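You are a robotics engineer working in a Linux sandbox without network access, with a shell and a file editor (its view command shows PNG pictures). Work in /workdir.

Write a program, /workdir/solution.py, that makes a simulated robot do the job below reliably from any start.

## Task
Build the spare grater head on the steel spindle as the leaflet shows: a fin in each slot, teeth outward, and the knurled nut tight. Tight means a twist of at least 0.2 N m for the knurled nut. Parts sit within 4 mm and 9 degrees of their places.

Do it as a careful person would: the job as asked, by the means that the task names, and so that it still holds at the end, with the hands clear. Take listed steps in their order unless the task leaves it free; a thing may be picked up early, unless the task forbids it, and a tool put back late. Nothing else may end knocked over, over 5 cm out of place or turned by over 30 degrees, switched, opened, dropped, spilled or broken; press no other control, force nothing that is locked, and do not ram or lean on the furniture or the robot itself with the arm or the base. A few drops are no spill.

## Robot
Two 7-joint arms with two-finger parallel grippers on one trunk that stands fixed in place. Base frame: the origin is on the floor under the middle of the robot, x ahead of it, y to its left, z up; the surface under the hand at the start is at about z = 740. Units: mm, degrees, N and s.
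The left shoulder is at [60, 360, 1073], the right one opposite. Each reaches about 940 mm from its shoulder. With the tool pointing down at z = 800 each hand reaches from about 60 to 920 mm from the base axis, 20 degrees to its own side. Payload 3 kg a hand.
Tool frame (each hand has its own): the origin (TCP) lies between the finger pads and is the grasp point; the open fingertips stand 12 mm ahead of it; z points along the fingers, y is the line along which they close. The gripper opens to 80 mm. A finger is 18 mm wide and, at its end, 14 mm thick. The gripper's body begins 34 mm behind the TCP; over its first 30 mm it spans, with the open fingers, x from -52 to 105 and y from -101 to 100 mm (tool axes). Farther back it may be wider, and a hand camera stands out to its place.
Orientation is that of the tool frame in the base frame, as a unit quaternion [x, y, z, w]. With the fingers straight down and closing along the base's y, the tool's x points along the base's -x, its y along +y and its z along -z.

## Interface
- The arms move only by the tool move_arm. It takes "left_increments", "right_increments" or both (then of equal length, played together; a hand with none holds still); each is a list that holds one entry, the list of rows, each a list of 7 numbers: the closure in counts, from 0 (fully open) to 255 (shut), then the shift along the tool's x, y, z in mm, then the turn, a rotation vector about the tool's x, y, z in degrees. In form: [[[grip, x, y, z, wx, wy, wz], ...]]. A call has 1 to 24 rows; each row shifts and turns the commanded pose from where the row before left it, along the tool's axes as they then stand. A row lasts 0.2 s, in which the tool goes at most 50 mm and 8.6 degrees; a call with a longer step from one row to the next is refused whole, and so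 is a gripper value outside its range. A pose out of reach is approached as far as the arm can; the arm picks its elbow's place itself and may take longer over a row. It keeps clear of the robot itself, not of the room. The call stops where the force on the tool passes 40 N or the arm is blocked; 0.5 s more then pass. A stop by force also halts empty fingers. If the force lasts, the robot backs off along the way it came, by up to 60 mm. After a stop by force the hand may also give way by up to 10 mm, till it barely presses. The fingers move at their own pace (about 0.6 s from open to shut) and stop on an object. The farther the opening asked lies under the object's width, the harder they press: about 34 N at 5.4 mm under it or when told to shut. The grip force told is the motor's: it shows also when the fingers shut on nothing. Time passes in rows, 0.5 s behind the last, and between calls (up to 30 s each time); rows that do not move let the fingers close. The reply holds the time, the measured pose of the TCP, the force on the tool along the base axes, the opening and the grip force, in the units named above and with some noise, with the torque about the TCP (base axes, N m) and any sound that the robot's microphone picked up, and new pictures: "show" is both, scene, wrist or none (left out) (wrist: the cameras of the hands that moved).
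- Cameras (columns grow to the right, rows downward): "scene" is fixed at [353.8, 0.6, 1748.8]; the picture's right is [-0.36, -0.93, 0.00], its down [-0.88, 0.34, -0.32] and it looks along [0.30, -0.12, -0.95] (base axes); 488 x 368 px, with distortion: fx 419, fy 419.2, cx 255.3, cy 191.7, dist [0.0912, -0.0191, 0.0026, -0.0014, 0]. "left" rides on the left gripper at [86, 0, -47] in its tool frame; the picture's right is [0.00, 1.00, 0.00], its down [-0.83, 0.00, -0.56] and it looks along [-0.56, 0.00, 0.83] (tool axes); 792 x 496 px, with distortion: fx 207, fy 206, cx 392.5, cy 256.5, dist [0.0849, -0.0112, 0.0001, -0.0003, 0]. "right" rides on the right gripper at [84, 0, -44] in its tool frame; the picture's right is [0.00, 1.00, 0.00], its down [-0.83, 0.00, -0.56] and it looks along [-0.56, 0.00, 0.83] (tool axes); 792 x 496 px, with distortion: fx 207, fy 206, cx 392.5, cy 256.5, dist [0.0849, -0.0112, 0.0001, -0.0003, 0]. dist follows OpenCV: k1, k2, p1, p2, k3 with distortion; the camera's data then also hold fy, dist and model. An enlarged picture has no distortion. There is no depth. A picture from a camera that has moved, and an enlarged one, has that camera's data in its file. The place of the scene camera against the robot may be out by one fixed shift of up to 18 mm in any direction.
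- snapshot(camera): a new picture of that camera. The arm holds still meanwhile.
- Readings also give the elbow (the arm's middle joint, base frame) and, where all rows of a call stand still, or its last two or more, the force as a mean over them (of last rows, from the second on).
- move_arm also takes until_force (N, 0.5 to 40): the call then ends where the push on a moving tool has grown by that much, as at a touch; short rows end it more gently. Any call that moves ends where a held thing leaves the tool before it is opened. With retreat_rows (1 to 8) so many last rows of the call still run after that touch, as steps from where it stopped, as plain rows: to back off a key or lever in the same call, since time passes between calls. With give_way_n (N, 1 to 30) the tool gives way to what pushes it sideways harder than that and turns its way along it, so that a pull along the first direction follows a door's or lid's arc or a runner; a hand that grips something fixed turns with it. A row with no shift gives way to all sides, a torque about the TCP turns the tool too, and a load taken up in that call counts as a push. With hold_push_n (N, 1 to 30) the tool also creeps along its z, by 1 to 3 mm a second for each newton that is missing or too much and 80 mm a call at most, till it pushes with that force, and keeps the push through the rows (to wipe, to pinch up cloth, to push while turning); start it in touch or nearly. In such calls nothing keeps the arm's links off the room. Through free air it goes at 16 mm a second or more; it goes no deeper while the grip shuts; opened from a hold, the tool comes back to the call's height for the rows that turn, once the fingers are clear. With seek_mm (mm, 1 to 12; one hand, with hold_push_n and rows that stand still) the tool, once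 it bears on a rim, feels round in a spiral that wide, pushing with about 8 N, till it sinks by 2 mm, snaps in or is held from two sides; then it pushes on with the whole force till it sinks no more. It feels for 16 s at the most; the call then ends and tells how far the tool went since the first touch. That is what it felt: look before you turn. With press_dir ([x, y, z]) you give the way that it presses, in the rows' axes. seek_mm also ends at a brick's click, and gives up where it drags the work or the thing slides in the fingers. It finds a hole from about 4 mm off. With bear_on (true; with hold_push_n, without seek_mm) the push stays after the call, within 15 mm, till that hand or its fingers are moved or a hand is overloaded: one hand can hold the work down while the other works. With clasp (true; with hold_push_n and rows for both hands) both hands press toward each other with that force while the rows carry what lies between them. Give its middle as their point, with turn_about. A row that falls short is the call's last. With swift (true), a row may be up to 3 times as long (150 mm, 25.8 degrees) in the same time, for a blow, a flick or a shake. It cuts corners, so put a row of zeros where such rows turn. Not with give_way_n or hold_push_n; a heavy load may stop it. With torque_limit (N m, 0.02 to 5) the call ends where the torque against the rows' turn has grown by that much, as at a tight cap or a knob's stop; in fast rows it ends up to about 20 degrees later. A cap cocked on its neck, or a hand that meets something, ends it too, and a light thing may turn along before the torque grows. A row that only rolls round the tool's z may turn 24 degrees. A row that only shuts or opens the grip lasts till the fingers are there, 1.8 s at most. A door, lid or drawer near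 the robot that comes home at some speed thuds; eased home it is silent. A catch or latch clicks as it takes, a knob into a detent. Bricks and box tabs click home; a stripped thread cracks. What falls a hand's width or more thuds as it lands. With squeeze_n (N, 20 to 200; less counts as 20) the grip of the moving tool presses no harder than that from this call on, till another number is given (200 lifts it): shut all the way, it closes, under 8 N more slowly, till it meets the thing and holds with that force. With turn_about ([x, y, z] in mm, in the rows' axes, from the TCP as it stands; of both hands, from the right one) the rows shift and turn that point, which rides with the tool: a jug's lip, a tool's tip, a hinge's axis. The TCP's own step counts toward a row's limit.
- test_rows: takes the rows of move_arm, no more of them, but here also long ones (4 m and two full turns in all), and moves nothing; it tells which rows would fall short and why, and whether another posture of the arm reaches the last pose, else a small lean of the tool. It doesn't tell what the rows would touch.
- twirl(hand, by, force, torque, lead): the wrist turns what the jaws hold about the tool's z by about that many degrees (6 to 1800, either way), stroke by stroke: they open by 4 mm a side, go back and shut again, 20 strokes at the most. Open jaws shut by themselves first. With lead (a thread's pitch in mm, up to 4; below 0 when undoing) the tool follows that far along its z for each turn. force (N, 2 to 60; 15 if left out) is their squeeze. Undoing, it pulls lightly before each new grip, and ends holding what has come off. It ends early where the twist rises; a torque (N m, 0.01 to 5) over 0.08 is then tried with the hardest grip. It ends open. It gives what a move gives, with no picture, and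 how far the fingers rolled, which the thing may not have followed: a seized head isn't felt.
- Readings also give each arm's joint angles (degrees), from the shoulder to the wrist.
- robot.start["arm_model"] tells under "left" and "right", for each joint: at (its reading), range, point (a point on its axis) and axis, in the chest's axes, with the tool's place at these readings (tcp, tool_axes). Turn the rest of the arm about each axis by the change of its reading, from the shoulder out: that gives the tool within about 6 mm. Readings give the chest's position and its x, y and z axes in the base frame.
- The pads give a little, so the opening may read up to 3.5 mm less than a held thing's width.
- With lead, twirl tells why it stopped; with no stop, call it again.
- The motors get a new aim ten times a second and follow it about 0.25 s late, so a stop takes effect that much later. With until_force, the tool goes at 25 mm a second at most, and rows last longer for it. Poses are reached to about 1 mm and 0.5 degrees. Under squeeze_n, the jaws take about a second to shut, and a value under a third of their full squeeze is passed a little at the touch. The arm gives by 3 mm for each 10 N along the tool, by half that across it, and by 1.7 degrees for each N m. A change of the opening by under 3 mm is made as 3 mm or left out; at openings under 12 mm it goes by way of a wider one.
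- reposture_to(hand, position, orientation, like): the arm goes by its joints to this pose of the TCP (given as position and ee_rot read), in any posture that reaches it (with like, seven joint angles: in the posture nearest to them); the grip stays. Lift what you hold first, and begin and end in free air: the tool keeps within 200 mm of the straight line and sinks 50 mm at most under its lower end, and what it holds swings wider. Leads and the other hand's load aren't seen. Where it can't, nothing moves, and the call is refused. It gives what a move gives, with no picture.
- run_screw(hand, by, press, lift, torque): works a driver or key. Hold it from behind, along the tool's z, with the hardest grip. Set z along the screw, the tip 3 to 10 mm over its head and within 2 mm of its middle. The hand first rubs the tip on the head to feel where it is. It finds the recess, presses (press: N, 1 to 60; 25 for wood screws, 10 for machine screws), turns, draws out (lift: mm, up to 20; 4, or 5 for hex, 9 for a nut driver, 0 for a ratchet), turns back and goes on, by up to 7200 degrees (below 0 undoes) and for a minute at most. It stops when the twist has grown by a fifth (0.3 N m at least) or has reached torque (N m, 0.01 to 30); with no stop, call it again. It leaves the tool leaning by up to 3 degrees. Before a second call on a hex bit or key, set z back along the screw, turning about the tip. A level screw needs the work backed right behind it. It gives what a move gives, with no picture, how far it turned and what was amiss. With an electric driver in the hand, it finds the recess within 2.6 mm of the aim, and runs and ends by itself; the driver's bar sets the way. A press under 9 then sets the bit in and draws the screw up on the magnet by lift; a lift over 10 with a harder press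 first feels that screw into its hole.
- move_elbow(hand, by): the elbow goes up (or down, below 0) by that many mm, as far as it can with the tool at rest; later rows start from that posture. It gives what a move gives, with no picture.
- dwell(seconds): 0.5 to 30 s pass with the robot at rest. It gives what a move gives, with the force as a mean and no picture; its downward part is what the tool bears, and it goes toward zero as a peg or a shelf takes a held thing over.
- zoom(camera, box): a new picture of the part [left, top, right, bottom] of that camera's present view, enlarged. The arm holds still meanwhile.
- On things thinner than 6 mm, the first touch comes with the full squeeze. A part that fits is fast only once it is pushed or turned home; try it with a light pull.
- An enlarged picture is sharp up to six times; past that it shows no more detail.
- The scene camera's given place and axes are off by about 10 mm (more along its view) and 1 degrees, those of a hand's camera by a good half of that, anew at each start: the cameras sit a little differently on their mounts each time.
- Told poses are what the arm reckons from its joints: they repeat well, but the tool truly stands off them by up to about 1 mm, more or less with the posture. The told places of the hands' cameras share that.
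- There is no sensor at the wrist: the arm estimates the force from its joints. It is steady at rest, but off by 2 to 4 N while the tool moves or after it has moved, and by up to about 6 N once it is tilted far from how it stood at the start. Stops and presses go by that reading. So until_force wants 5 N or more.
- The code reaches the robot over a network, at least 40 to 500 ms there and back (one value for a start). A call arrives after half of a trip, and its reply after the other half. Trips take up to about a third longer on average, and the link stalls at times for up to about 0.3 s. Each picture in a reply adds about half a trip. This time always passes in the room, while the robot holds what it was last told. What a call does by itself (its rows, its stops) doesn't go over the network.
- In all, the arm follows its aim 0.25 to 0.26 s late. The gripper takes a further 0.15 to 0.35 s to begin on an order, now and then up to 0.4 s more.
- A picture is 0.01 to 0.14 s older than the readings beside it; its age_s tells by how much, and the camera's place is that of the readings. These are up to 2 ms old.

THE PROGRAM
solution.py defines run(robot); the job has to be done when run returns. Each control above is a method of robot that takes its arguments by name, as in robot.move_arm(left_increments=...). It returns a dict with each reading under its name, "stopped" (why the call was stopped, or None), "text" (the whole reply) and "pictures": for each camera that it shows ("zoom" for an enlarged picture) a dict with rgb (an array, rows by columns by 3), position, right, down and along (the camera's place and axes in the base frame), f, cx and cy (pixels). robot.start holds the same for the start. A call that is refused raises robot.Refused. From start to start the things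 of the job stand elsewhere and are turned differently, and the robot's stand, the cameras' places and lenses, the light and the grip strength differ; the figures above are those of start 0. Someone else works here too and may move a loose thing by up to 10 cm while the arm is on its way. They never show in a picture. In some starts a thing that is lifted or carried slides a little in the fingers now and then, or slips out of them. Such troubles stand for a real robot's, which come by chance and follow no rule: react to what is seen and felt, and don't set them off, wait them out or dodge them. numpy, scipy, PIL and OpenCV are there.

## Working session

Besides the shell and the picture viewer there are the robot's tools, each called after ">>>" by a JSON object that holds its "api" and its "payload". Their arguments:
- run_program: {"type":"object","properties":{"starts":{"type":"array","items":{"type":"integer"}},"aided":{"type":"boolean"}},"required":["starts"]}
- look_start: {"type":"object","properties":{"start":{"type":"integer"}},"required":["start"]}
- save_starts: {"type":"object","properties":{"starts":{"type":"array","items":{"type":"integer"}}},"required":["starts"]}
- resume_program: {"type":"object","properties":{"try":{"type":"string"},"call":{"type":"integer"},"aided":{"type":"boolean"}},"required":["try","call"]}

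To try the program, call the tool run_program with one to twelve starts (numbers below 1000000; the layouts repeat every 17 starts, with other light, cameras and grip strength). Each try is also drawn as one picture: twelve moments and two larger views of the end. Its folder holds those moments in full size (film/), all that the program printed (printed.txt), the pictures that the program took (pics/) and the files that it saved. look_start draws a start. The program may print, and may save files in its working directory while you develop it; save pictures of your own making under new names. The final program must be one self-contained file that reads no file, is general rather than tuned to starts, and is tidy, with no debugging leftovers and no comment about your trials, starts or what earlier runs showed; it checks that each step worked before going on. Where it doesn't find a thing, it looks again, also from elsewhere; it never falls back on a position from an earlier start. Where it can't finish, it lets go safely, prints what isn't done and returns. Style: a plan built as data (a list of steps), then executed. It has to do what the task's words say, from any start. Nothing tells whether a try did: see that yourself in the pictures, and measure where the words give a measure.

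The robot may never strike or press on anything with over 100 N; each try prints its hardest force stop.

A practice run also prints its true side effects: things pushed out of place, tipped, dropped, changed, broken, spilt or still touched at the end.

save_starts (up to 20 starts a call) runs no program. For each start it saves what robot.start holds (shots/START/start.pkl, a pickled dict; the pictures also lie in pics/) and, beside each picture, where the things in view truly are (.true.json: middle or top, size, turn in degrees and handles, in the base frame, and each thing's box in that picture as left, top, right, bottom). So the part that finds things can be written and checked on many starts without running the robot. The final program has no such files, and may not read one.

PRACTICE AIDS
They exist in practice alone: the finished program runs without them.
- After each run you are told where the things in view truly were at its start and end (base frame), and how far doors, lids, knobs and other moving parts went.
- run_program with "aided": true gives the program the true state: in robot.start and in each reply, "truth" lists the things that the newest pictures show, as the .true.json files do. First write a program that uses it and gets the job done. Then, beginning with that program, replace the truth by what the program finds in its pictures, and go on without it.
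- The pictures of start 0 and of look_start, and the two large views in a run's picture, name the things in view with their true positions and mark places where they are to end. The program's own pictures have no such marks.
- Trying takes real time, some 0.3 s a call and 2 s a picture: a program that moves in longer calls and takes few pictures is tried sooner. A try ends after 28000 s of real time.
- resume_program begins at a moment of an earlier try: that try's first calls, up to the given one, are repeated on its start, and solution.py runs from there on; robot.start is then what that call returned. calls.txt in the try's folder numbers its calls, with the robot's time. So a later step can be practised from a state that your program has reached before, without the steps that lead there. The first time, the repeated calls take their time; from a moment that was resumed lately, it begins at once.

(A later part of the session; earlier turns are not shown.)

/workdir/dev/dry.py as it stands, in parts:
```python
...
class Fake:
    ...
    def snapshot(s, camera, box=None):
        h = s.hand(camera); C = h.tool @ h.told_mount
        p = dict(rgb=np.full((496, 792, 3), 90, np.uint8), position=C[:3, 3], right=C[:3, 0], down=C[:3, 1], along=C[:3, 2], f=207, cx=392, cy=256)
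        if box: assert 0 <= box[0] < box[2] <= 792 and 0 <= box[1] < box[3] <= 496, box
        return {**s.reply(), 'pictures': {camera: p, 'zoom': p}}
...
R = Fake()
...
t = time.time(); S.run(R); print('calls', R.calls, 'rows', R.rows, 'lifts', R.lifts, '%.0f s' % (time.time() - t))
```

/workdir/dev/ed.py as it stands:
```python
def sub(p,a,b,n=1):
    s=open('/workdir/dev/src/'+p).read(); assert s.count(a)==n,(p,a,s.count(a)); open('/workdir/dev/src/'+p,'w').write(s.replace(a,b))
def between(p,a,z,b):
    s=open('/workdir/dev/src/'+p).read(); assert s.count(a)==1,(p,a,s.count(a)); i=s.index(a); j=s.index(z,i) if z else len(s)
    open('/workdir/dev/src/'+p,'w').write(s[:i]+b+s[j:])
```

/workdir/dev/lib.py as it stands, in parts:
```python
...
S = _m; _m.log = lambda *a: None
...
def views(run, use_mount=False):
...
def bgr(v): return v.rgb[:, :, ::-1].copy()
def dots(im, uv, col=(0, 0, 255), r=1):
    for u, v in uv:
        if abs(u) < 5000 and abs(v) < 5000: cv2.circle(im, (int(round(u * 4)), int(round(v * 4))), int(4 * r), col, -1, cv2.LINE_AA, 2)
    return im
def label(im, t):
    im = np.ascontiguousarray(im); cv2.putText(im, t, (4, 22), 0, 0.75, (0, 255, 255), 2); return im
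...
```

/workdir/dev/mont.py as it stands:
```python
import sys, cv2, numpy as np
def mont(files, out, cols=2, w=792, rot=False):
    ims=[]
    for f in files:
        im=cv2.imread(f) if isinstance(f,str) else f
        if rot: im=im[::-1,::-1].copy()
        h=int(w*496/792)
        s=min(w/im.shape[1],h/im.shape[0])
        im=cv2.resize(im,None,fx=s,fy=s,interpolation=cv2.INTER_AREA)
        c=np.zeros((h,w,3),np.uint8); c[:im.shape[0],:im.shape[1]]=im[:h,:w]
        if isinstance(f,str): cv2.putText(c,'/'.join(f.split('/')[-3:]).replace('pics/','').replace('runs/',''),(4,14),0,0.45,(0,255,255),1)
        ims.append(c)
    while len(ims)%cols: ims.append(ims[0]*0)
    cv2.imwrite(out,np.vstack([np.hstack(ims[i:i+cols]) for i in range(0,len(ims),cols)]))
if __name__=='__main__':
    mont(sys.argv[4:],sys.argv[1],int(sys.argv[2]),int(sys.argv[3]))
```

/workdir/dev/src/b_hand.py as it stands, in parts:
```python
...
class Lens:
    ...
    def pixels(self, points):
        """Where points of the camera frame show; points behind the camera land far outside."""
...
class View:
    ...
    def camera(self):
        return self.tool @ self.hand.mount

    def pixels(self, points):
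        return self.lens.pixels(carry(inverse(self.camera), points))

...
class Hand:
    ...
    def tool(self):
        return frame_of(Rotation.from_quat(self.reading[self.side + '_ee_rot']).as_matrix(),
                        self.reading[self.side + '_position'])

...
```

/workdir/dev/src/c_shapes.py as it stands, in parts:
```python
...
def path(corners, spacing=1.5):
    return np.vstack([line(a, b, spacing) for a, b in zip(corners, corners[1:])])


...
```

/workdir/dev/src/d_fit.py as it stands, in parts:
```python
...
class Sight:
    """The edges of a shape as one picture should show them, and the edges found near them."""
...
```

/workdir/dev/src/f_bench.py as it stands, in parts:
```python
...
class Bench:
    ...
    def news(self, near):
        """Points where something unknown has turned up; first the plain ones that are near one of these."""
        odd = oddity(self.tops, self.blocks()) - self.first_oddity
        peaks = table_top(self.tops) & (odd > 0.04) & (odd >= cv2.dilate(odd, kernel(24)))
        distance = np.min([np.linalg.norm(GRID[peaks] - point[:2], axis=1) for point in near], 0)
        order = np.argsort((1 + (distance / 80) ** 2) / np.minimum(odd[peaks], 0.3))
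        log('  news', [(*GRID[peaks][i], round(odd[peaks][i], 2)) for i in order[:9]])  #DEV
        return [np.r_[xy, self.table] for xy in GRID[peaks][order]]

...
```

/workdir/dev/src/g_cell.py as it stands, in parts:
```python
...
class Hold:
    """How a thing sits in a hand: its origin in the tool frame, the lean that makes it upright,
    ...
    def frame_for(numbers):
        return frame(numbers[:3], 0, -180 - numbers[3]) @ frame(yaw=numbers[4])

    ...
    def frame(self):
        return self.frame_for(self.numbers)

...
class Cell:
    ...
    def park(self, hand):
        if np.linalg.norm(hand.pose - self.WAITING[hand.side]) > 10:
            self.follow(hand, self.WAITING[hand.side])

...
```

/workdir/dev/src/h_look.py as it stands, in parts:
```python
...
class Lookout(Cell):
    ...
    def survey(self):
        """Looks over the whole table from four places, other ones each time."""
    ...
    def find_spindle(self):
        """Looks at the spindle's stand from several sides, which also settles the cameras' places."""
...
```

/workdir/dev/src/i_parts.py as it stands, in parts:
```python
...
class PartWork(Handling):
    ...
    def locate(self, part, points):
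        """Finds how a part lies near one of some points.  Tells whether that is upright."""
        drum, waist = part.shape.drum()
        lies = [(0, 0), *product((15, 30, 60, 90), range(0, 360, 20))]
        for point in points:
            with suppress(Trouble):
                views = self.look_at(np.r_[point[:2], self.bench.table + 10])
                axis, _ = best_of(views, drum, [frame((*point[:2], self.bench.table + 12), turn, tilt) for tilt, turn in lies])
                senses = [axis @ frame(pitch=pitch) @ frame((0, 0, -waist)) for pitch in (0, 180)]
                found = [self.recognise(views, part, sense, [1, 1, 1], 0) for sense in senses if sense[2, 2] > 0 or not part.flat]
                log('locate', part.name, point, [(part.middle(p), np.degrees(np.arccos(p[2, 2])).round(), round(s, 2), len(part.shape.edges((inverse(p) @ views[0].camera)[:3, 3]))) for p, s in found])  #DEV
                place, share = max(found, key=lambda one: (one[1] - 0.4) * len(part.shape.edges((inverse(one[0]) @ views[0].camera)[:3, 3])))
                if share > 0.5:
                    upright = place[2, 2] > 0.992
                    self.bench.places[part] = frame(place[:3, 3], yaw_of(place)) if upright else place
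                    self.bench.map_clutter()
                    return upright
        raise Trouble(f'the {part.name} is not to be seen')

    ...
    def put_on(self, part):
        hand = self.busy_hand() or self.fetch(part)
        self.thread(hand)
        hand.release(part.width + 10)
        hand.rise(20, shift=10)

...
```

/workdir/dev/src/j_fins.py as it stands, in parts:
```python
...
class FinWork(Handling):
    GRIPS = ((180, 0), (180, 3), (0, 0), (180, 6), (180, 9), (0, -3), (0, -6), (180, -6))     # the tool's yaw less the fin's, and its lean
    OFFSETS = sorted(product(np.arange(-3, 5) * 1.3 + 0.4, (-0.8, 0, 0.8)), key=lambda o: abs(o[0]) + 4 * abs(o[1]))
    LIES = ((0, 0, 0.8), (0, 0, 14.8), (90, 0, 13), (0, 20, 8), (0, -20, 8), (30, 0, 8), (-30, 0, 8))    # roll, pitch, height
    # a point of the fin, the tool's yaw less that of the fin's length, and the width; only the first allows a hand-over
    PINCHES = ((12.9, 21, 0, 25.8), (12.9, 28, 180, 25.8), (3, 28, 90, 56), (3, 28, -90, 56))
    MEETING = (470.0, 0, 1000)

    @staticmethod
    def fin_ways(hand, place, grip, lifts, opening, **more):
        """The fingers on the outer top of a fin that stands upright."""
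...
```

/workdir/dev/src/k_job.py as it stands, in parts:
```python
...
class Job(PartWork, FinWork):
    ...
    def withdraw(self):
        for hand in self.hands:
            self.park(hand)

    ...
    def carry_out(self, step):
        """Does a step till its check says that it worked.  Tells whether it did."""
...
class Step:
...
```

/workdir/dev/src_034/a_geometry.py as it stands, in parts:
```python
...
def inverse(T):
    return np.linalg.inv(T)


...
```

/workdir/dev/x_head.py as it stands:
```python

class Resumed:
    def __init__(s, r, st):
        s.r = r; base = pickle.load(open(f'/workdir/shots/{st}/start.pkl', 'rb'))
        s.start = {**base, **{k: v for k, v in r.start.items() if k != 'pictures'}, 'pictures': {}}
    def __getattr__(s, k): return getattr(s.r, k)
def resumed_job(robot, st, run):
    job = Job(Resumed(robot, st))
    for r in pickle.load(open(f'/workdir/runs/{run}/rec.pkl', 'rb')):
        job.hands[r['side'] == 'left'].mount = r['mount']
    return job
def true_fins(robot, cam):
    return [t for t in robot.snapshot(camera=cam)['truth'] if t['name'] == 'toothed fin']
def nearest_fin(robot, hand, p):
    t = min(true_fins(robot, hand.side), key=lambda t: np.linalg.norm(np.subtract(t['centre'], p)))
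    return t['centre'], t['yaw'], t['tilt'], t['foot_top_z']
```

```bash
cd /workdir/dev; python3 - <<'E'
from ed import *
sub('j_fins.py',"(0, -6), (180, -6))     # the tool's yaw less the fin's, and its lean","(0, -6), (0, -9), (180, -6))")
sub('j_fins.py',"    GRIPS = (","    # the tool's yaw less the fin's, and its lean\n    GRIPS = (")
E
grep -h 'chose the slot ' ../runs/*/log.txt | grep -o '[0-9-]*\.  *\] clear' | sort | uniq -c
cat > x_parts.py <<'E'
def _run(robot):
    st = 11 if any(abs(t['centre'][0] - 685) < 1 for t in robot.snapshot(camera='scene')['truth'] if t['name'] == 'steel spindle') else 10
    job = resumed_job(robot, st, f'033_start{st}'); b = job.bench
    for h in job.hands: job.park(h); h.posture = list(h.joints)
    job.survey(); b.first_oddity *= 0
    job.find_spindle()
    def washer(job):
        job.retrying = True; job.put_on(WASHER)
    def force(action):
        def f(job, part): job.retrying = True; action(job, part)
        return f
    for step in (Step('nut', force(Job.make_room), None, (NUT,)), Step('plate', force(Job.put_on), Job.is_on, (PLATE,)),
                 Step('hub', force(Job.put_on), Job.is_on, (HUB,)), Step('washer', washer)):
        log('==', step.name); job.TRIES = 3; job.carry_out(step)
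    job.withdraw()
E
cat > p_parts.py <<'E'
# dry-run patch: parts land askew
import itertools
seq={}
def fake_best(views, shape, guesses):
    g=list(guesses); r=getattr(shape,'radius',None)
    if r is None: return g[0],0.9
    k=seq[r]=seq.get(r,-1)+1
    tilt={29:[12],27:[160,90,0],20:[0],11:[0],13:[180,90,0]}[int(r)]; tilt=tilt[min(k,len(tilt)-1)]
    z=740+r*abs(np.sin(np.radians(tilt)))+shape.height*abs(np.cos(np.radians(tilt)))+(4 if int(r)==13 else 0)
    xy=g[0][:2,3] if k else (430,-150)
    return frame((*xy,z),30,tilt),0.9
S.best_of=fake_best
_r2=S.PartWork.recognise
def r2(views,part,guess,spread,hunt):
    p,s=_r2(views,part,guess,spread,hunt)
    if spread==[1,1,1]: R.n=getattr(R,'n',0)+1; s=s if part.flat or R.n%2 else 0.3; R.n+=part.flat
    return p,s
S.PartWork.recognise=staticmethod(r2)
E
cd ..; export OMP_NUM_THREADS=1; PATCH=dev/p_parts.py python3 dev/dry.py runs/034_start27 1 3 7 17 19 -v 2>&1 | grep -v 'settle\|^at \|peaks\|^fin\|^base\|^down\|^seat\|chose a view\|the slot\|a fin\|^recover\|^survey' | cut -c1-170 | tail -90
```

```text
    180 0.  ] clear
     15 6.  ] clear
      4 9.  ] clear
tip [0. 0. 0.] 0.90
hold [0. 0. 0. 0. 0.] 0.90 56.60
elbow 51.34 51.34
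elbow 53.37 53.37
found slotted hub [ 624. -174.  740.] -0.00 0.90
shut 54.40 30 [-8.2  0.  15.5 38.  75. ] [ 624.8  -176.97  757.27] 0.00
chose the spindle right [636.8  -46.97 838.27 -75.    38.  ] clear 16 of 2 strain 0.83
SLIP slotted hub [605.04 -83.02 931.27] 0.00
  news []
locate slotted hub [ 624. -174.  740.] [(array([ 429.94, -150.03,  756.14]), np.float64(160.0), 0.9, 197), (array([ 430.06, -149.97,  755.76]), np.float64(20.0), 0.3, 310
elbow 67.79 67.79
elbow 97.06 97.06
elbow 97.08 97.08
found slotted hub [ 427.87 -151.23  762.72] 30.00 0.90
shut 54.40 30 [ -1.94   0.62   0.61 165.63 165.87] [ 429.52 -150.15  763.49] 0.00
chose a free place left [ 413.7  -329.38  786.67 -180.     60.  ] clear 16 of 46 strain 0.91
elbow 97.08 97.08
elbow 97.06 97.06
elbow 111.35 111.35
elbow 114.56 114.56
elbow 111.35 111.35
elbow 88.63 88.63
locate slotted hub [ 420.  -330.   768.8] [(array([ 419.83, -330.1 ,  767.95]), np.float64(90.0), 0.9, 194), (array([ 420.17, -329.9 ,  767.95]), np.float64(90.0), 0.3, 3
found slotted hub [ 413.76 -333.6   767.95] 30.00 0.90
shut 54.40 30 [ -5.     0.61  10.02  55.   180.  ] [ 422.43 -328.89  773.29] 0.00
chose a free place right [ 630.61 -325.04  767.83   90.     48.  ] clear 6 of 104 strain 0.75
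locate slotted hub [ 630.   -330.    750.35] [(array([ 630. , -330. ,  746.6]), np.float64(0.0), 0.9, 298), (array([ 630., -330.,  747.]), np.float64(180.0), 0.3, 185)]
found slotted hub [ 630.  -330.   739.6] 30.00 0.90
shut 54.40 30 [ -8.2  -0.   15.5  38.  -40. ] [ 631.05 -327.11  756.87] 0.00
chose the spindle right [634.02 -41.64 838.27 130.    38.  ] clear 16 of 2 strain 0.84
tip [0. 0. 0.] 0.90
hold [0. 0. 0. 0. 0.] 0.90 54.40
shut 1.50 30 [-21.5  -0.   41.   -0.  180. ] [ 481.76 -213.63  785.  ] 0.00
SLIP fin [ 560.41 -186.34  951.5 ] 0.00
shut 1.50 30 [-21.5  -0.   41.   -0.  180. ] [ 481.76 -213.63  785.  ] 0.00
elbow 51.81 51.81
shut 1.50 30 [-21.5  -0.   41.   -0.  180. ] [500.31  51.72 785.  ] 0.00
elbow 51.81 51.81
elbow 67.62 67.62
shut 1.50 30 [-21.5  -0.   41.   -0.  180. ] [ 484.41 -175.72  785.  ] 0.00
shut 1.50 30 [-21.5  -0.   41.   -0.  180. ] [ 487.06 -137.81  785.  ] 0.00
shut 1.50 30 [-21.5  -0.   41.   -0.  180. ] [489.71 -99.91 785.  ] 0.00
shut 1.50 30 [-21.5  -0.   41.   -0.  180. ] [492.36 -62.   785.  ] 0.00
shut 1.50 30 [ -21.5    0.    41.    -0.  -180. ] [495.01 -24.09 785.  ] 0.00
shut 1.50 30 [-21.5  -0.   41.   -0.  180. ] [497.66  13.81 785.  ] 0.00
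== put on the nose cap
chose the nose cap right [396.   44.  754.5 -15.    0. ] clear 10 of 430 strain 0.87
found nose cap [396.  44. 740.] -0.00 0.90
shut 39.50 30 [-0.  -0.  14.5 -0.  15. ] [396.   44.  754.5] 0.00
chose the spindle right [636.  -44.  882.5  30.   -0. ] clear 16 of 21 strain 0.80
tip [0. 0. 0.] 0.90
hold [0. 0. 0. 0. 0.] 0.90 39.50
== put on the red washer
chose the red washer left [570.  142.  765.5 -25.    0. ] clear 16 of 83 strain 0.85
found red washer [570. 142. 758.] -0.00 0.90
shut 20.50 30 [ 0.   0.   7.5 -0.  25. ] [570.  142.  765.5] 0.00
chose the spindle left [ 636.   -44.   899.5 -210.    -0. ] clear 16 of 21 strain 0.87
SLIP red washer [598.67  91.55 922.5 ] 0.00
Could not put on the red washer: what the left hand held has slipped out.
TROUBLE put on the red washer: what the left hand held has slipped out.
  news [(np.float64(626.0), np.float64(-178.0), np.float64(0.97)), (np.float64(396.0), np.float64(44.0), np.float64(0.9)), (np.float64(516.0), np.float64(88.0), np.float6
locate red washer [ 626. -178.  740.] [(array([ 626.  , -178.  ,  741.25]), np.float64(0.0), 0.9, 109)]
Could not put on the red washer: there is no clear way to draw a part out.
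TROUBLE put on the red washer: there is no clear way to draw a part out.
  news [(np.float64(626.0), np.float64(-178.0), np.float64(0.97)), (np.float64(396.0), np.float64(44.0), np.float64(0.9)), (np.float64(516.0), np.float64(88.0), np.float6
locate red washer [570. 142. 758.] [(array([570.  , 142.  , 741.25]), np.float64(0.0), 0.9, 109)]
Could not put on the red washer: there is no clear way to draw a part out.
TROUBLE put on the red washer: there is no clear way to draw a part out.
  news [(np.float64(626.0), np.float64(-178.0), np.float64(0.97)), (np.float64(396.0), np.float64(44.0), np.float64(0.9)), (np.float64(516.0), np.float64(88.0), np.float6
locate red washer [570. 142. 758.] [(array([570.  , 142.  , 741.25]), np.float64(0.0), 0.9, 109)]
Could not put on the red washer: there is no clear way to draw a part out.
TROUBLE put on the red washer: there is no clear way to draw a part out.
  news [(np.float64(626.0), np.float64(-178.0), np.float64(0.97)), (np.float64(396.0), np.float64(44.0), np.float64(0.9)), (np.float64(516.0), np.float64(88.0), np.float6
locate red washer [570. 142. 758.] [(array([570.  , 142.  , 741.25]), np.float64(0.0), 0.9, 109)]
Could not put on the red washer: there is no clear way to draw a part out.
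TROUBLE put on the red washer: there is no clear way to draw a part out.
  news [(np.float64(626.0), np.float64(-178.0), np.float64(0.97)), (np.float64(396.0), np.float64(44.0), np.float64(0.9)), (np.float64(516.0), np.float64(88.0), np.float6
locate red washer [570. 142. 758.] [(array([570.  , 142.  , 741.25]), np.float64(0.0), 0.9, 109)]
Could not put on the red washer: there is no clear way to draw a part out.
TROUBLE put on the red washer: there is no clear way to draw a part out.
  news [(np.float64(626.0), np.float64(-178.0), np.float64(0.97)), (np.float64(396.0), np.float64(44.0), np.float64(0.9)), (np.float64(516.0), np.float64(88.0), np.float6
locate red washer [570. 142. 758.] [(array([570.  , 142.  , 741.25]), np.float64(0.0), 0.9, 109)]
Could not put on the red washer: there is no clear way to draw a part out.
TROUBLE put on the red washer: there is no clear way to draw a part out.
  news [(np.float64(626.0), np.float64(-178.0), np.float64(0.97)), (np.float64(396.0), np.float64(44.0), np.float64(0.9)), (np.float64(516.0), np.float64(88.0), np.float6
locate red washer [570. 142. 758.] [(array([570.  , 142.  , 741.25]), np.float64(0.0), 0.9, 109)]
Could not put on the red washer: there is no clear way to draw a part out.
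TROUBLE put on the red washer: there is no clear way to draw a part out.
Not done: put on the red washer; screw the knurled nut tight; take the hands away
calls 872 rows 2766 lifts 17 182 s
```

```bash
cd /workdir; sed -i 's/len(part.shape.edges((inverse(p) @ views\[0\].camera)\[:3, 3\]))) for p, s in found\])  #DEV/) for p, s in found])  #DEV/; s/np.degrees(np.arccos(p\[2, 2\])).round(), round(s, 2), )/int(np.degrees(np.arccos(min(1, p[2, 2])))), round(float(s), 2))/' dev/src/i_parts.py; sed -i "s/\[(\*GRID\[peaks\]\[i\], round(odd\[peaks\]\[i\], 2)) for i in order\[:9\]\]/np.c_[GRID[peaks], odd[peaks]][order[:6]].round(2).tolist()/" dev/src/f_bench.py; grep -n "log('locate\|log('  news" dev/src/*.py | cut -c1-220; cat dev/src/*.py dev/rec.py dev/x_head.py dev/x_parts.py > solution.py; python3 -m py_compile solution.py; tail -1 runs/033_start11/calls.txt; tail -1 runs/033_start10/calls.txt
```

```text
dev/src/f_bench.py:92:        log('  news', np.c_[GRID[peaks], odd[peaks]][order[:6]].round(2).tolist())  #DEV
dev/src/i_parts.py:139:                log('locate', part.name, point, [(part.middle(p), int(np.degrees(np.arccos(min(1, p[2, 2])))), round(float(s), 2)) for p, s in found])  #DEV
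297 446.4 s snapshot
275 448.7 s snapshot
```

>>> {"api": "resume_program", "payload": {"try": "033_start11", "call": 297, "aided": true}}

```text
start 11: the program ran to its end; ended at 1386 s after 624 calls; force stops 0; side effects: gh back was dropped, not set down; gh hub was dropped, not set down; gh nut was dropped, not set down; picture: runs/036_start11/film.png
truly, at the start (base frame, mm): brass back plate middle [624.0, 126.0, 760.0], turned 24.0 degrees; slotted hub middle [767.0, 67.0, 747.0], turned -98.0 degrees; toothed fin middle [547.0, -40.0, 772.0], turned -170.0 degrees; toothed fin middle [554.0, -77.0, 772.0], turned -170.0 degrees; toothed fin middle [561.0, -115.0, 772.0], turned -170.0 degrees; toothed fin middle [568.0, -152.0, 772.0], turned -170.0 degrees; toothed fin middle [574.0, -189.0, 772.0], turned -170.0 degrees; toothed fin middle [581.0, -227.0, 772.0], turned -170.0 degrees; toothed fin middle [588.0, -264.0, 772.0], turned -170.0 degrees; toothed fin middle [595.0, -302.0, 772.0], turned -170.0 degrees; nose cap middle [697.0, -162.0, 749.0], turned -12.0 degrees; fibre washer middle [556.0, 96.0, 759.0], turned 24.0 degrees; knurled nut middle [601.0, -369.0, 750.0], turned 163.0 degrees; perforated sleeve middle [595.0, 285.0, 769.0], turned 0.0 degrees; washer rest middle [592.0, 112.0, 749.0], turned -66.0 degrees; steel spindle middle [685.0, -45.0, 825.0], turned -90.0 degrees
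truly, at the end (base frame, mm): brass back plate middle [685.0, -45.0, 810.0], turned -28.0 degrees; slotted hub middle [685.0, -45.0, 819.0], turned 0.0 degrees; toothed fin middle [545.0, -41.0, 772.0], turned -169.0 degrees; toothed fin middle [552.0, -78.0, 772.0], turned -169.0 degrees; toothed fin middle [557.0, -116.0, 772.0], turned -169.0 degrees; toothed fin middle [564.0, -153.0, 772.0], turned -169.0 degrees; toothed fin middle [571.0, -190.0, 772.0], turned -169.0 degrees; toothed fin middle [578.0, -228.0, 772.0], turned -169.0 degrees; toothed fin middle [588.0, -265.0, 772.0], turned -169.0 degrees; toothed fin middle [595.0, -302.0, 772.0], turned -169.0 degrees; nose cap middle [640.0, -127.0, 749.0], turned -38.0 degrees; fibre washer middle [685.0, -45.0, 875.0], turned -35.0 degrees; knurled nut middle [657.0, -278.0, 750.0], turned 51.0 degrees; steel cup middle [555.0, 395.0, 757.0], turned 0.0 degrees; perforated sleeve middle [595.0, 285.0, 769.0], turned 0.0 degrees; fin holder middle [576.0, -170.0, 747.0], turned -79.0 degrees
Could not nut: the knurled nut is not where it was.
Could not nut: the knurled nut is not to be seen.
Could not nut: the knurled nut is not to be seen.
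Could not plate: the fingertips did not catch the flat part.
Could not hub: the slotted hub is not where it was.
```

```bash
cd /workdir; d=$(ls -d runs/* | tail -1); echo $d; sed -n '/== nut/,$p' $d/log.txt | grep -v 'settle\|^at \|peaks\|^elbow\|chose a view\|^recover\|^survey' | cut -c1-230
```

```text
runs/036_start11
== nut
  news [[684.0, 8.0, 0.45], [686.0, -98.0, 0.47], [646.0, -140.0, 0.26], [828.0, -78.0, 1.0], [826.0, -86.0, 1.0], [828.0, -80.0, 1.0]]
locate knurled nut [ 656. -278.  740.] [(array([ 657.08, -278.68,  748.51]), 2, 0.58), (array([ 656.99, -278.7 ,  752.41]), 177, 0.85)]
chose the knurled nut right [ 658.73 -277.49  761.78  215.    -25.  ] clear 6 of 199 strain 1.00
found knurled nut [ 657.66 -277.38  760.41] -1.28 0.39
TROUBLE nut: the knurled nut is not where it was.
  news [[684.0, 8.0, 0.48], [684.0, -98.0, 0.41], [648.0, -140.0, 0.22], [824.0, -86.0, 1.0], [824.0, -88.0, 1.0], [824.0, -90.0, 1.0]]
locate knurled nut [ 656.  -280.   738.8] [(array([ 656.25, -276.54,  749.49]), 24, 0.42), (array([ 656.76, -277.24,  753.57]), 155, 0.48)]
locate knurled nut [684.    8.  738.8] [(array([683.47,   4.51, 735.05]), 28, 0.0), (array([686.54,   6.94, 738.35]), 151, 0.0)]
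locate knurled nut [684.  -98.  738.8] [(array([685.32, -96.71, 744.38]), 15, 0.0), (array([685.7 , -96.8 , 750.56]), 164, 0.0)]
locate knurled nut [ 648.  -140.   738.8] [(array([ 638.97, -124.2 ,  757.02]), 23, 0.0), (array([ 640.15, -125.27,  760.81]), 156, 0.0)]
locate knurled nut [590. 162.   0.] [(array([568.27, 163.76, 753.83]), 35, 0.16), (array([570.1 , 161.98, 757.25]), 144, 0.17)]
locate knurled nut [560. 150.   0.] [(array([539.62, 147.87, 761.64]), 66, 0.0), (array([541.87, 143.51, 764.31]), 113, 0.0)]
TROUBLE nut: the knurled nut is not to be seen.
  news [[682.0, 8.0, 0.4], [686.0, -98.0, 0.44], [644.0, -142.0, 0.28], [828.0, -78.0, 1.0], [828.0, -80.0, 1.0], [828.0, -82.0, 1.0]]
locate knurled nut [ 656.  -280.   738.8] [(array([ 655.94, -276.61,  748.93]), 23, 0.39), (array([ 656.51, -277.2 ,  752.92]), 156, 0.46)]
locate knurled nut [682.    8.  738.8] [(array([683.25,   4.73, 735.01]), 28, 0.0), (array([686.29,   7.14, 737.76]), 151, 0.0)]
locate knurled nut [686.  -98.  738.8] [(array([685.99, -96.63, 749.99]), 15, 0.0), (array([686.62, -96.58, 753.72]), 164, 0.0)]
locate knurled nut [ 644.  -142.   738.8] [(array([ 637.9 , -127.98,  755.84]), 27, 0.0), (array([ 639.66, -127.43,  760.5 ]), 152, 0.0)]
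locate knurled nut [590. 160.   0.] [(array([568.98, 165.97, 753.8 ]), 35, 0.17), (array([570.  , 163.53, 757.02]), 144, 0.2)]
locate knurled nut [560. 150.   0.] [(array([554.63, 130.21, 765.32]), 21, 0.14), (array([554.17, 131.33, 768.54]), 158, 0.08)]
TROUBLE nut: the knurled nut is not to be seen.
== plate
  news [[682.0, 8.0, 0.4], [686.0, -98.0, 0.44], [644.0, -142.0, 0.28], [828.0, -78.0, 1.0], [828.0, -80.0, 1.0], [828.0, -82.0, 1.0]]
locate brass plate [574.  160.  756.8] [(array([575.64, 160.22, 748.58]), 12, 0.88)]
chose the brass plate left [575.64 160.22 763.58 -55.     0.  ] clear 16 of 82 strain 0.85
found brass plate [574.02 159.6  745.88] 47.70 0.86
pinch 56.10 3.80 [573.9 160.1 760. ] 841.90
TROUBLE plate: the fingertips did not catch the flat part.
seat brass plate [ 0.95 -1.76  4.02] 0.05 0.21
seat brass plate [ 1.59 -0.79  8.31] 0.05 0.23
seat brass plate [ 1.58 -0.85  8.48] 0.05 0.22
seat brass plate [-0.77  1.43 21.09] 0.05 0.22
seat brass plate [-0.79  1.44 21.53] 0.05 0.24
seat brass plate [-0.74 -3.06 22.01] 0.05 0.23
  news [[684.0, 6.0, 0.46], [684.0, -96.0, 0.48], [648.0, -138.0, 0.4], [828.0, -78.0, 1.0], [828.0, -80.0, 1.0], [828.0, -82.0, 1.0]]
locate brass plate [570.  166.  756.8] [(array([571.07, 166.  , 747.71]), 9, 0.87)]
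chose the brass plate left [571.07 166.   762.71 -60.     0.  ] clear 10 of 84 strain 0.85
found brass plate [569.17 165.76 744.89] 36.66 0.93
pinch 57.00 16.80 [569.8 166.2 752. ] 927.60
chose a free place left [623.5  124.22 777.8  -90.     9.67] clear 16 of 82 strain 0.76
chose the brass plate left [ 622.16  122.55  764.56 -115.     38.  ] clear 16 of 103 strain 0.77
found brass plate [622.89 126.17 757.9 ] 6.42 1.00
shut 55.50 42.40 [ -2.19  -0.     8.16  37.61 121.37] [621.9 122.9 765.8] 955.50
chose the spindle left [ 680.87  -45.42  824.6  -165.     37.61] clear 16 of 4 strain 0.92
tip [0.2  0.37 0.82] 0.81
hold [ 0.52  0.3  -0.26 -0.26  0.03] 0.93 55.50
down [ 0.  0. -0.] [0.64 0.31] 76.19 False [-0.8, 2.1, -2.9]
seat brass plate [0.69 0.46 1.21] 0.05 0.99
== hub
  news [[680.0, 8.0, 0.32], [682.0, -98.0, 0.38], [648.0, -138.0, 0.39], [828.0, -78.0, 1.0], [828.0, -80.0, 1.0], [828.0, -82.0, 1.0]]
locate slotted hub [590.  -18.  738.8] [(array([589.76, -17.58, 754.48]), 17, 0.54), (array([589.73, -17.64, 754.43]), 162, 0.93)]
chose the slotted hub left [588.89 -17.86 762.49  15.   -10.  ] clear 6 of 112 strain 0.84
found slotted hub [591.86 -17.73 761.41] -16.21 0.42
TROUBLE hub: the slotted hub is not where it was.
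seat slotted hub [ 2.05 -0.65 -4.26] 74.28 0.00
seat slotted hub [ 2.05 -0.65 -4.18] 72.38 0.00
seat slotted hub [ 1.8  -2.85  8.39] 11.95 0.00
seat slotted hub [ 1.41 -3.08 10.73] 10.86 0.00
seat slotted hub [ 4.53 -2.8  16.59] 16.23 0.00
seat slotted hub [ 1.37 -4.9  22.21] 0.94 0.00
  news [[680.0, 8.0, 0.36], [682.0, -98.0, 0.36], [646.0, -140.0, 0.26], [828.0, -78.0, 1.0], [828.0, -80.0, 1.0], [828.0, -82.0, 1.0]]
locate slotted hub [590.  -18.  738.8] [(array([591.23, -18.62, 754.83]), 17, 0.56), (array([591.33, -18.52, 754.85]), 162, 0.94)]
chose the slotted hub left [590.49 -18.75 762.84  15.   -10.  ] clear 6 of 89 strain 0.84
found slotted hub [591.9  -17.89 761.63] -16.87 0.67
shut 55.20 42.80 [ -2.1   -0.2    0.75 152.14  32.67] [590.  -18.9 762.1] 1090.10
chose a free place left [ 413.41 -330.2   783.43 -180.     60.  ] clear 16 of 153 strain 0.91
locate slotted hub [ 420.   -330.    766.98] [(array([ 417.21, -327.84,  768.82]), 90, 0.99), (array([ 417.63, -327.82,  768.62]), 89, 0.63)]
chose the slotted hub right [ 420.08 -327.84  774.16  180.    -35.  ] clear 6 of 60 strain 0.83
found slotted hub [ 411.89 -327.21  768.91] -179.62 0.89
shut 54.90 42.90 [ -4.05  -0.04  10.57  55.07 -63.78] [ 421.1 -327.1  775.2] 1155.60
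chose a free place right [ 426.01 -329.96  766.32    0.     48.  ] clear 16 of 151 strain 0.66
locate slotted hub [ 420.   -330.    749.18] [(array([ 413.62, -330.26,  747.17]), 0, 0.94), (array([ 413.77, -330.29,  747.14]), 179, 0.91)]
chose the slotted hub right [ 416.05 -332.07  757.44  -35.     38.  ] clear 16 of 47 strain 0.67
found slotted hub [ 414.11 -330.3   739.69] -153.57 0.93
shut 54.90 42.80 [  -7.56    0.03   16.18   37.96 -118.82] [ 417.4 -332.7  757.2] 1202.50
chose the spindle right [682.1  -41.07 837.21 118.88  37.96] clear 16 of 2 strain 0.93
tip [ 1.06 -0.26  1.16] 0.82
hold [-0.03 -0.52  0.09 -0.1  -0.01] 0.81 54.90
down [ 0.  0. -0.] [ 0.84 -0.47] 79.03 False [-3.3, -0.8, 1.7]
seat slotted hub [ 1.81 -0.56  2.7 ] 0.28 0.86
== washer
  news [[680.0, 8.0, 0.36], [682.0, -98.0, 0.36], [596.0, -18.0, 0.96], [646.0, -140.0, 0.26], [828.0, -78.0, 1.0], [828.0, -80.0, 1.0]]
locate red washer [ 634.  -120.   756.8] [(array([ 635.36, -117.57,  759.46]), 6, 0.96)]
chose the red washer right [ 635.26 -117.48  775.22  100.      0.  ] clear 6 of 30 strain 0.79
found red washer [ 634.93 -117.88  758.47] -59.37 0.97
pinch 21.00 21.50 [ 637.3 -117.3  770. ] 1281.50
chose the spindle right [684.16 -44.51 902.78  30.     0.04] clear 16 of 21 strain 0.86
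tip [ 1.66 -0.51  1.41] 0.73
hold [-3.18 -0.22  1.09  0.6   0.15] 0.46 21.00
down [ 0.  0. -0.] [0.46 0.42] 156.08 True [-1.0, -1.2, 1.0]
down [ 0.7  0.  -0. ] [ 0.46 -0.28] 155.88 True [-2.1, 1.2, 1.1]
down [ 0.35  0.61 -0.  ] [1.26 0.32] 155.28 True [-1.2, -1.5, 2.3]
down [-0.35  0.61 -0.  ] [0.16 0.92] 155.38 True [-1.1, -0.1, 1.7]
down [-0.7  0.  -0. ] [0.26 0.17] 154.71 False [-1.4, -2.4, 7.2]
down [-0.35 -0.61 -0.  ] [-0.17 -0.34] 154.60 True [-1.4, 0.3, 0.9]
down [ 0.35 -0.61 -0.  ] [ 1.13 -0.32] 154.29 True [-3.1, -0.1, 0.4]
down [ 1.4  0.  -0. ] [1.73 0.38] 151.69 False [-3.4, -1.3, 3.3]
cpu 138.47
```

```bash
cd /workdir; export OMP_NUM_THREADS=1; python3 - <<'E'
import sys; sys.path.insert(0,'/workdir/dev')
from lib import *
V,H,T=views('runs/036_start11',True)
la=[v for v in V if v.tag=='look at']
def crop(v,p,r=28,shape=None,P=None):
    c=v.pixels(np.array([p]))[0]; s=v.lens.focal[0]/np.linalg.norm(v.camera[:3,3]-p)*r
    k=240/s; M=np.array([[k,0,240-k*c[0]],[0,k,240-k*c[1]]]); im=cv2.warpAffine(bgr(v),M,(480,480),flags=cv2.INTER_CUBIC)
    if shape is not None: dots(im,(Sight(v,shape,inverse(v.camera)@P).pixels-c)*k+240,r=1.2)
    return label(im,v.tag)
N=np.array([657,-278,751.]); P=frame((657.3,-278.3,760.5),0,180)
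ims=[crop(v,N,24,NUT_SHAPE,P) for v in la[:4]]+[crop(v,N,24) for v in V if v.tag=='find knurled nut']
v=[v for v in V if v.tag=='hold red washer'][0]; n=v.rec['hold']; P=v.tool@Hold.frame_for(n); ims.append(crop(v,P[:3,3],22,WASHER_SHAPE,P))
P=v.tool@Hold.frame_for(n+[-3.18,-.22,1.09,.6,.15]); ims.append(crop(v,P[:3,3],22,WASHER_SHAPE,P)); print(n)
mont(ims,'tmp/m.png',4,460)
E
```

```text
[   0.16    0.01   11.98    0.04 -159.18]
```

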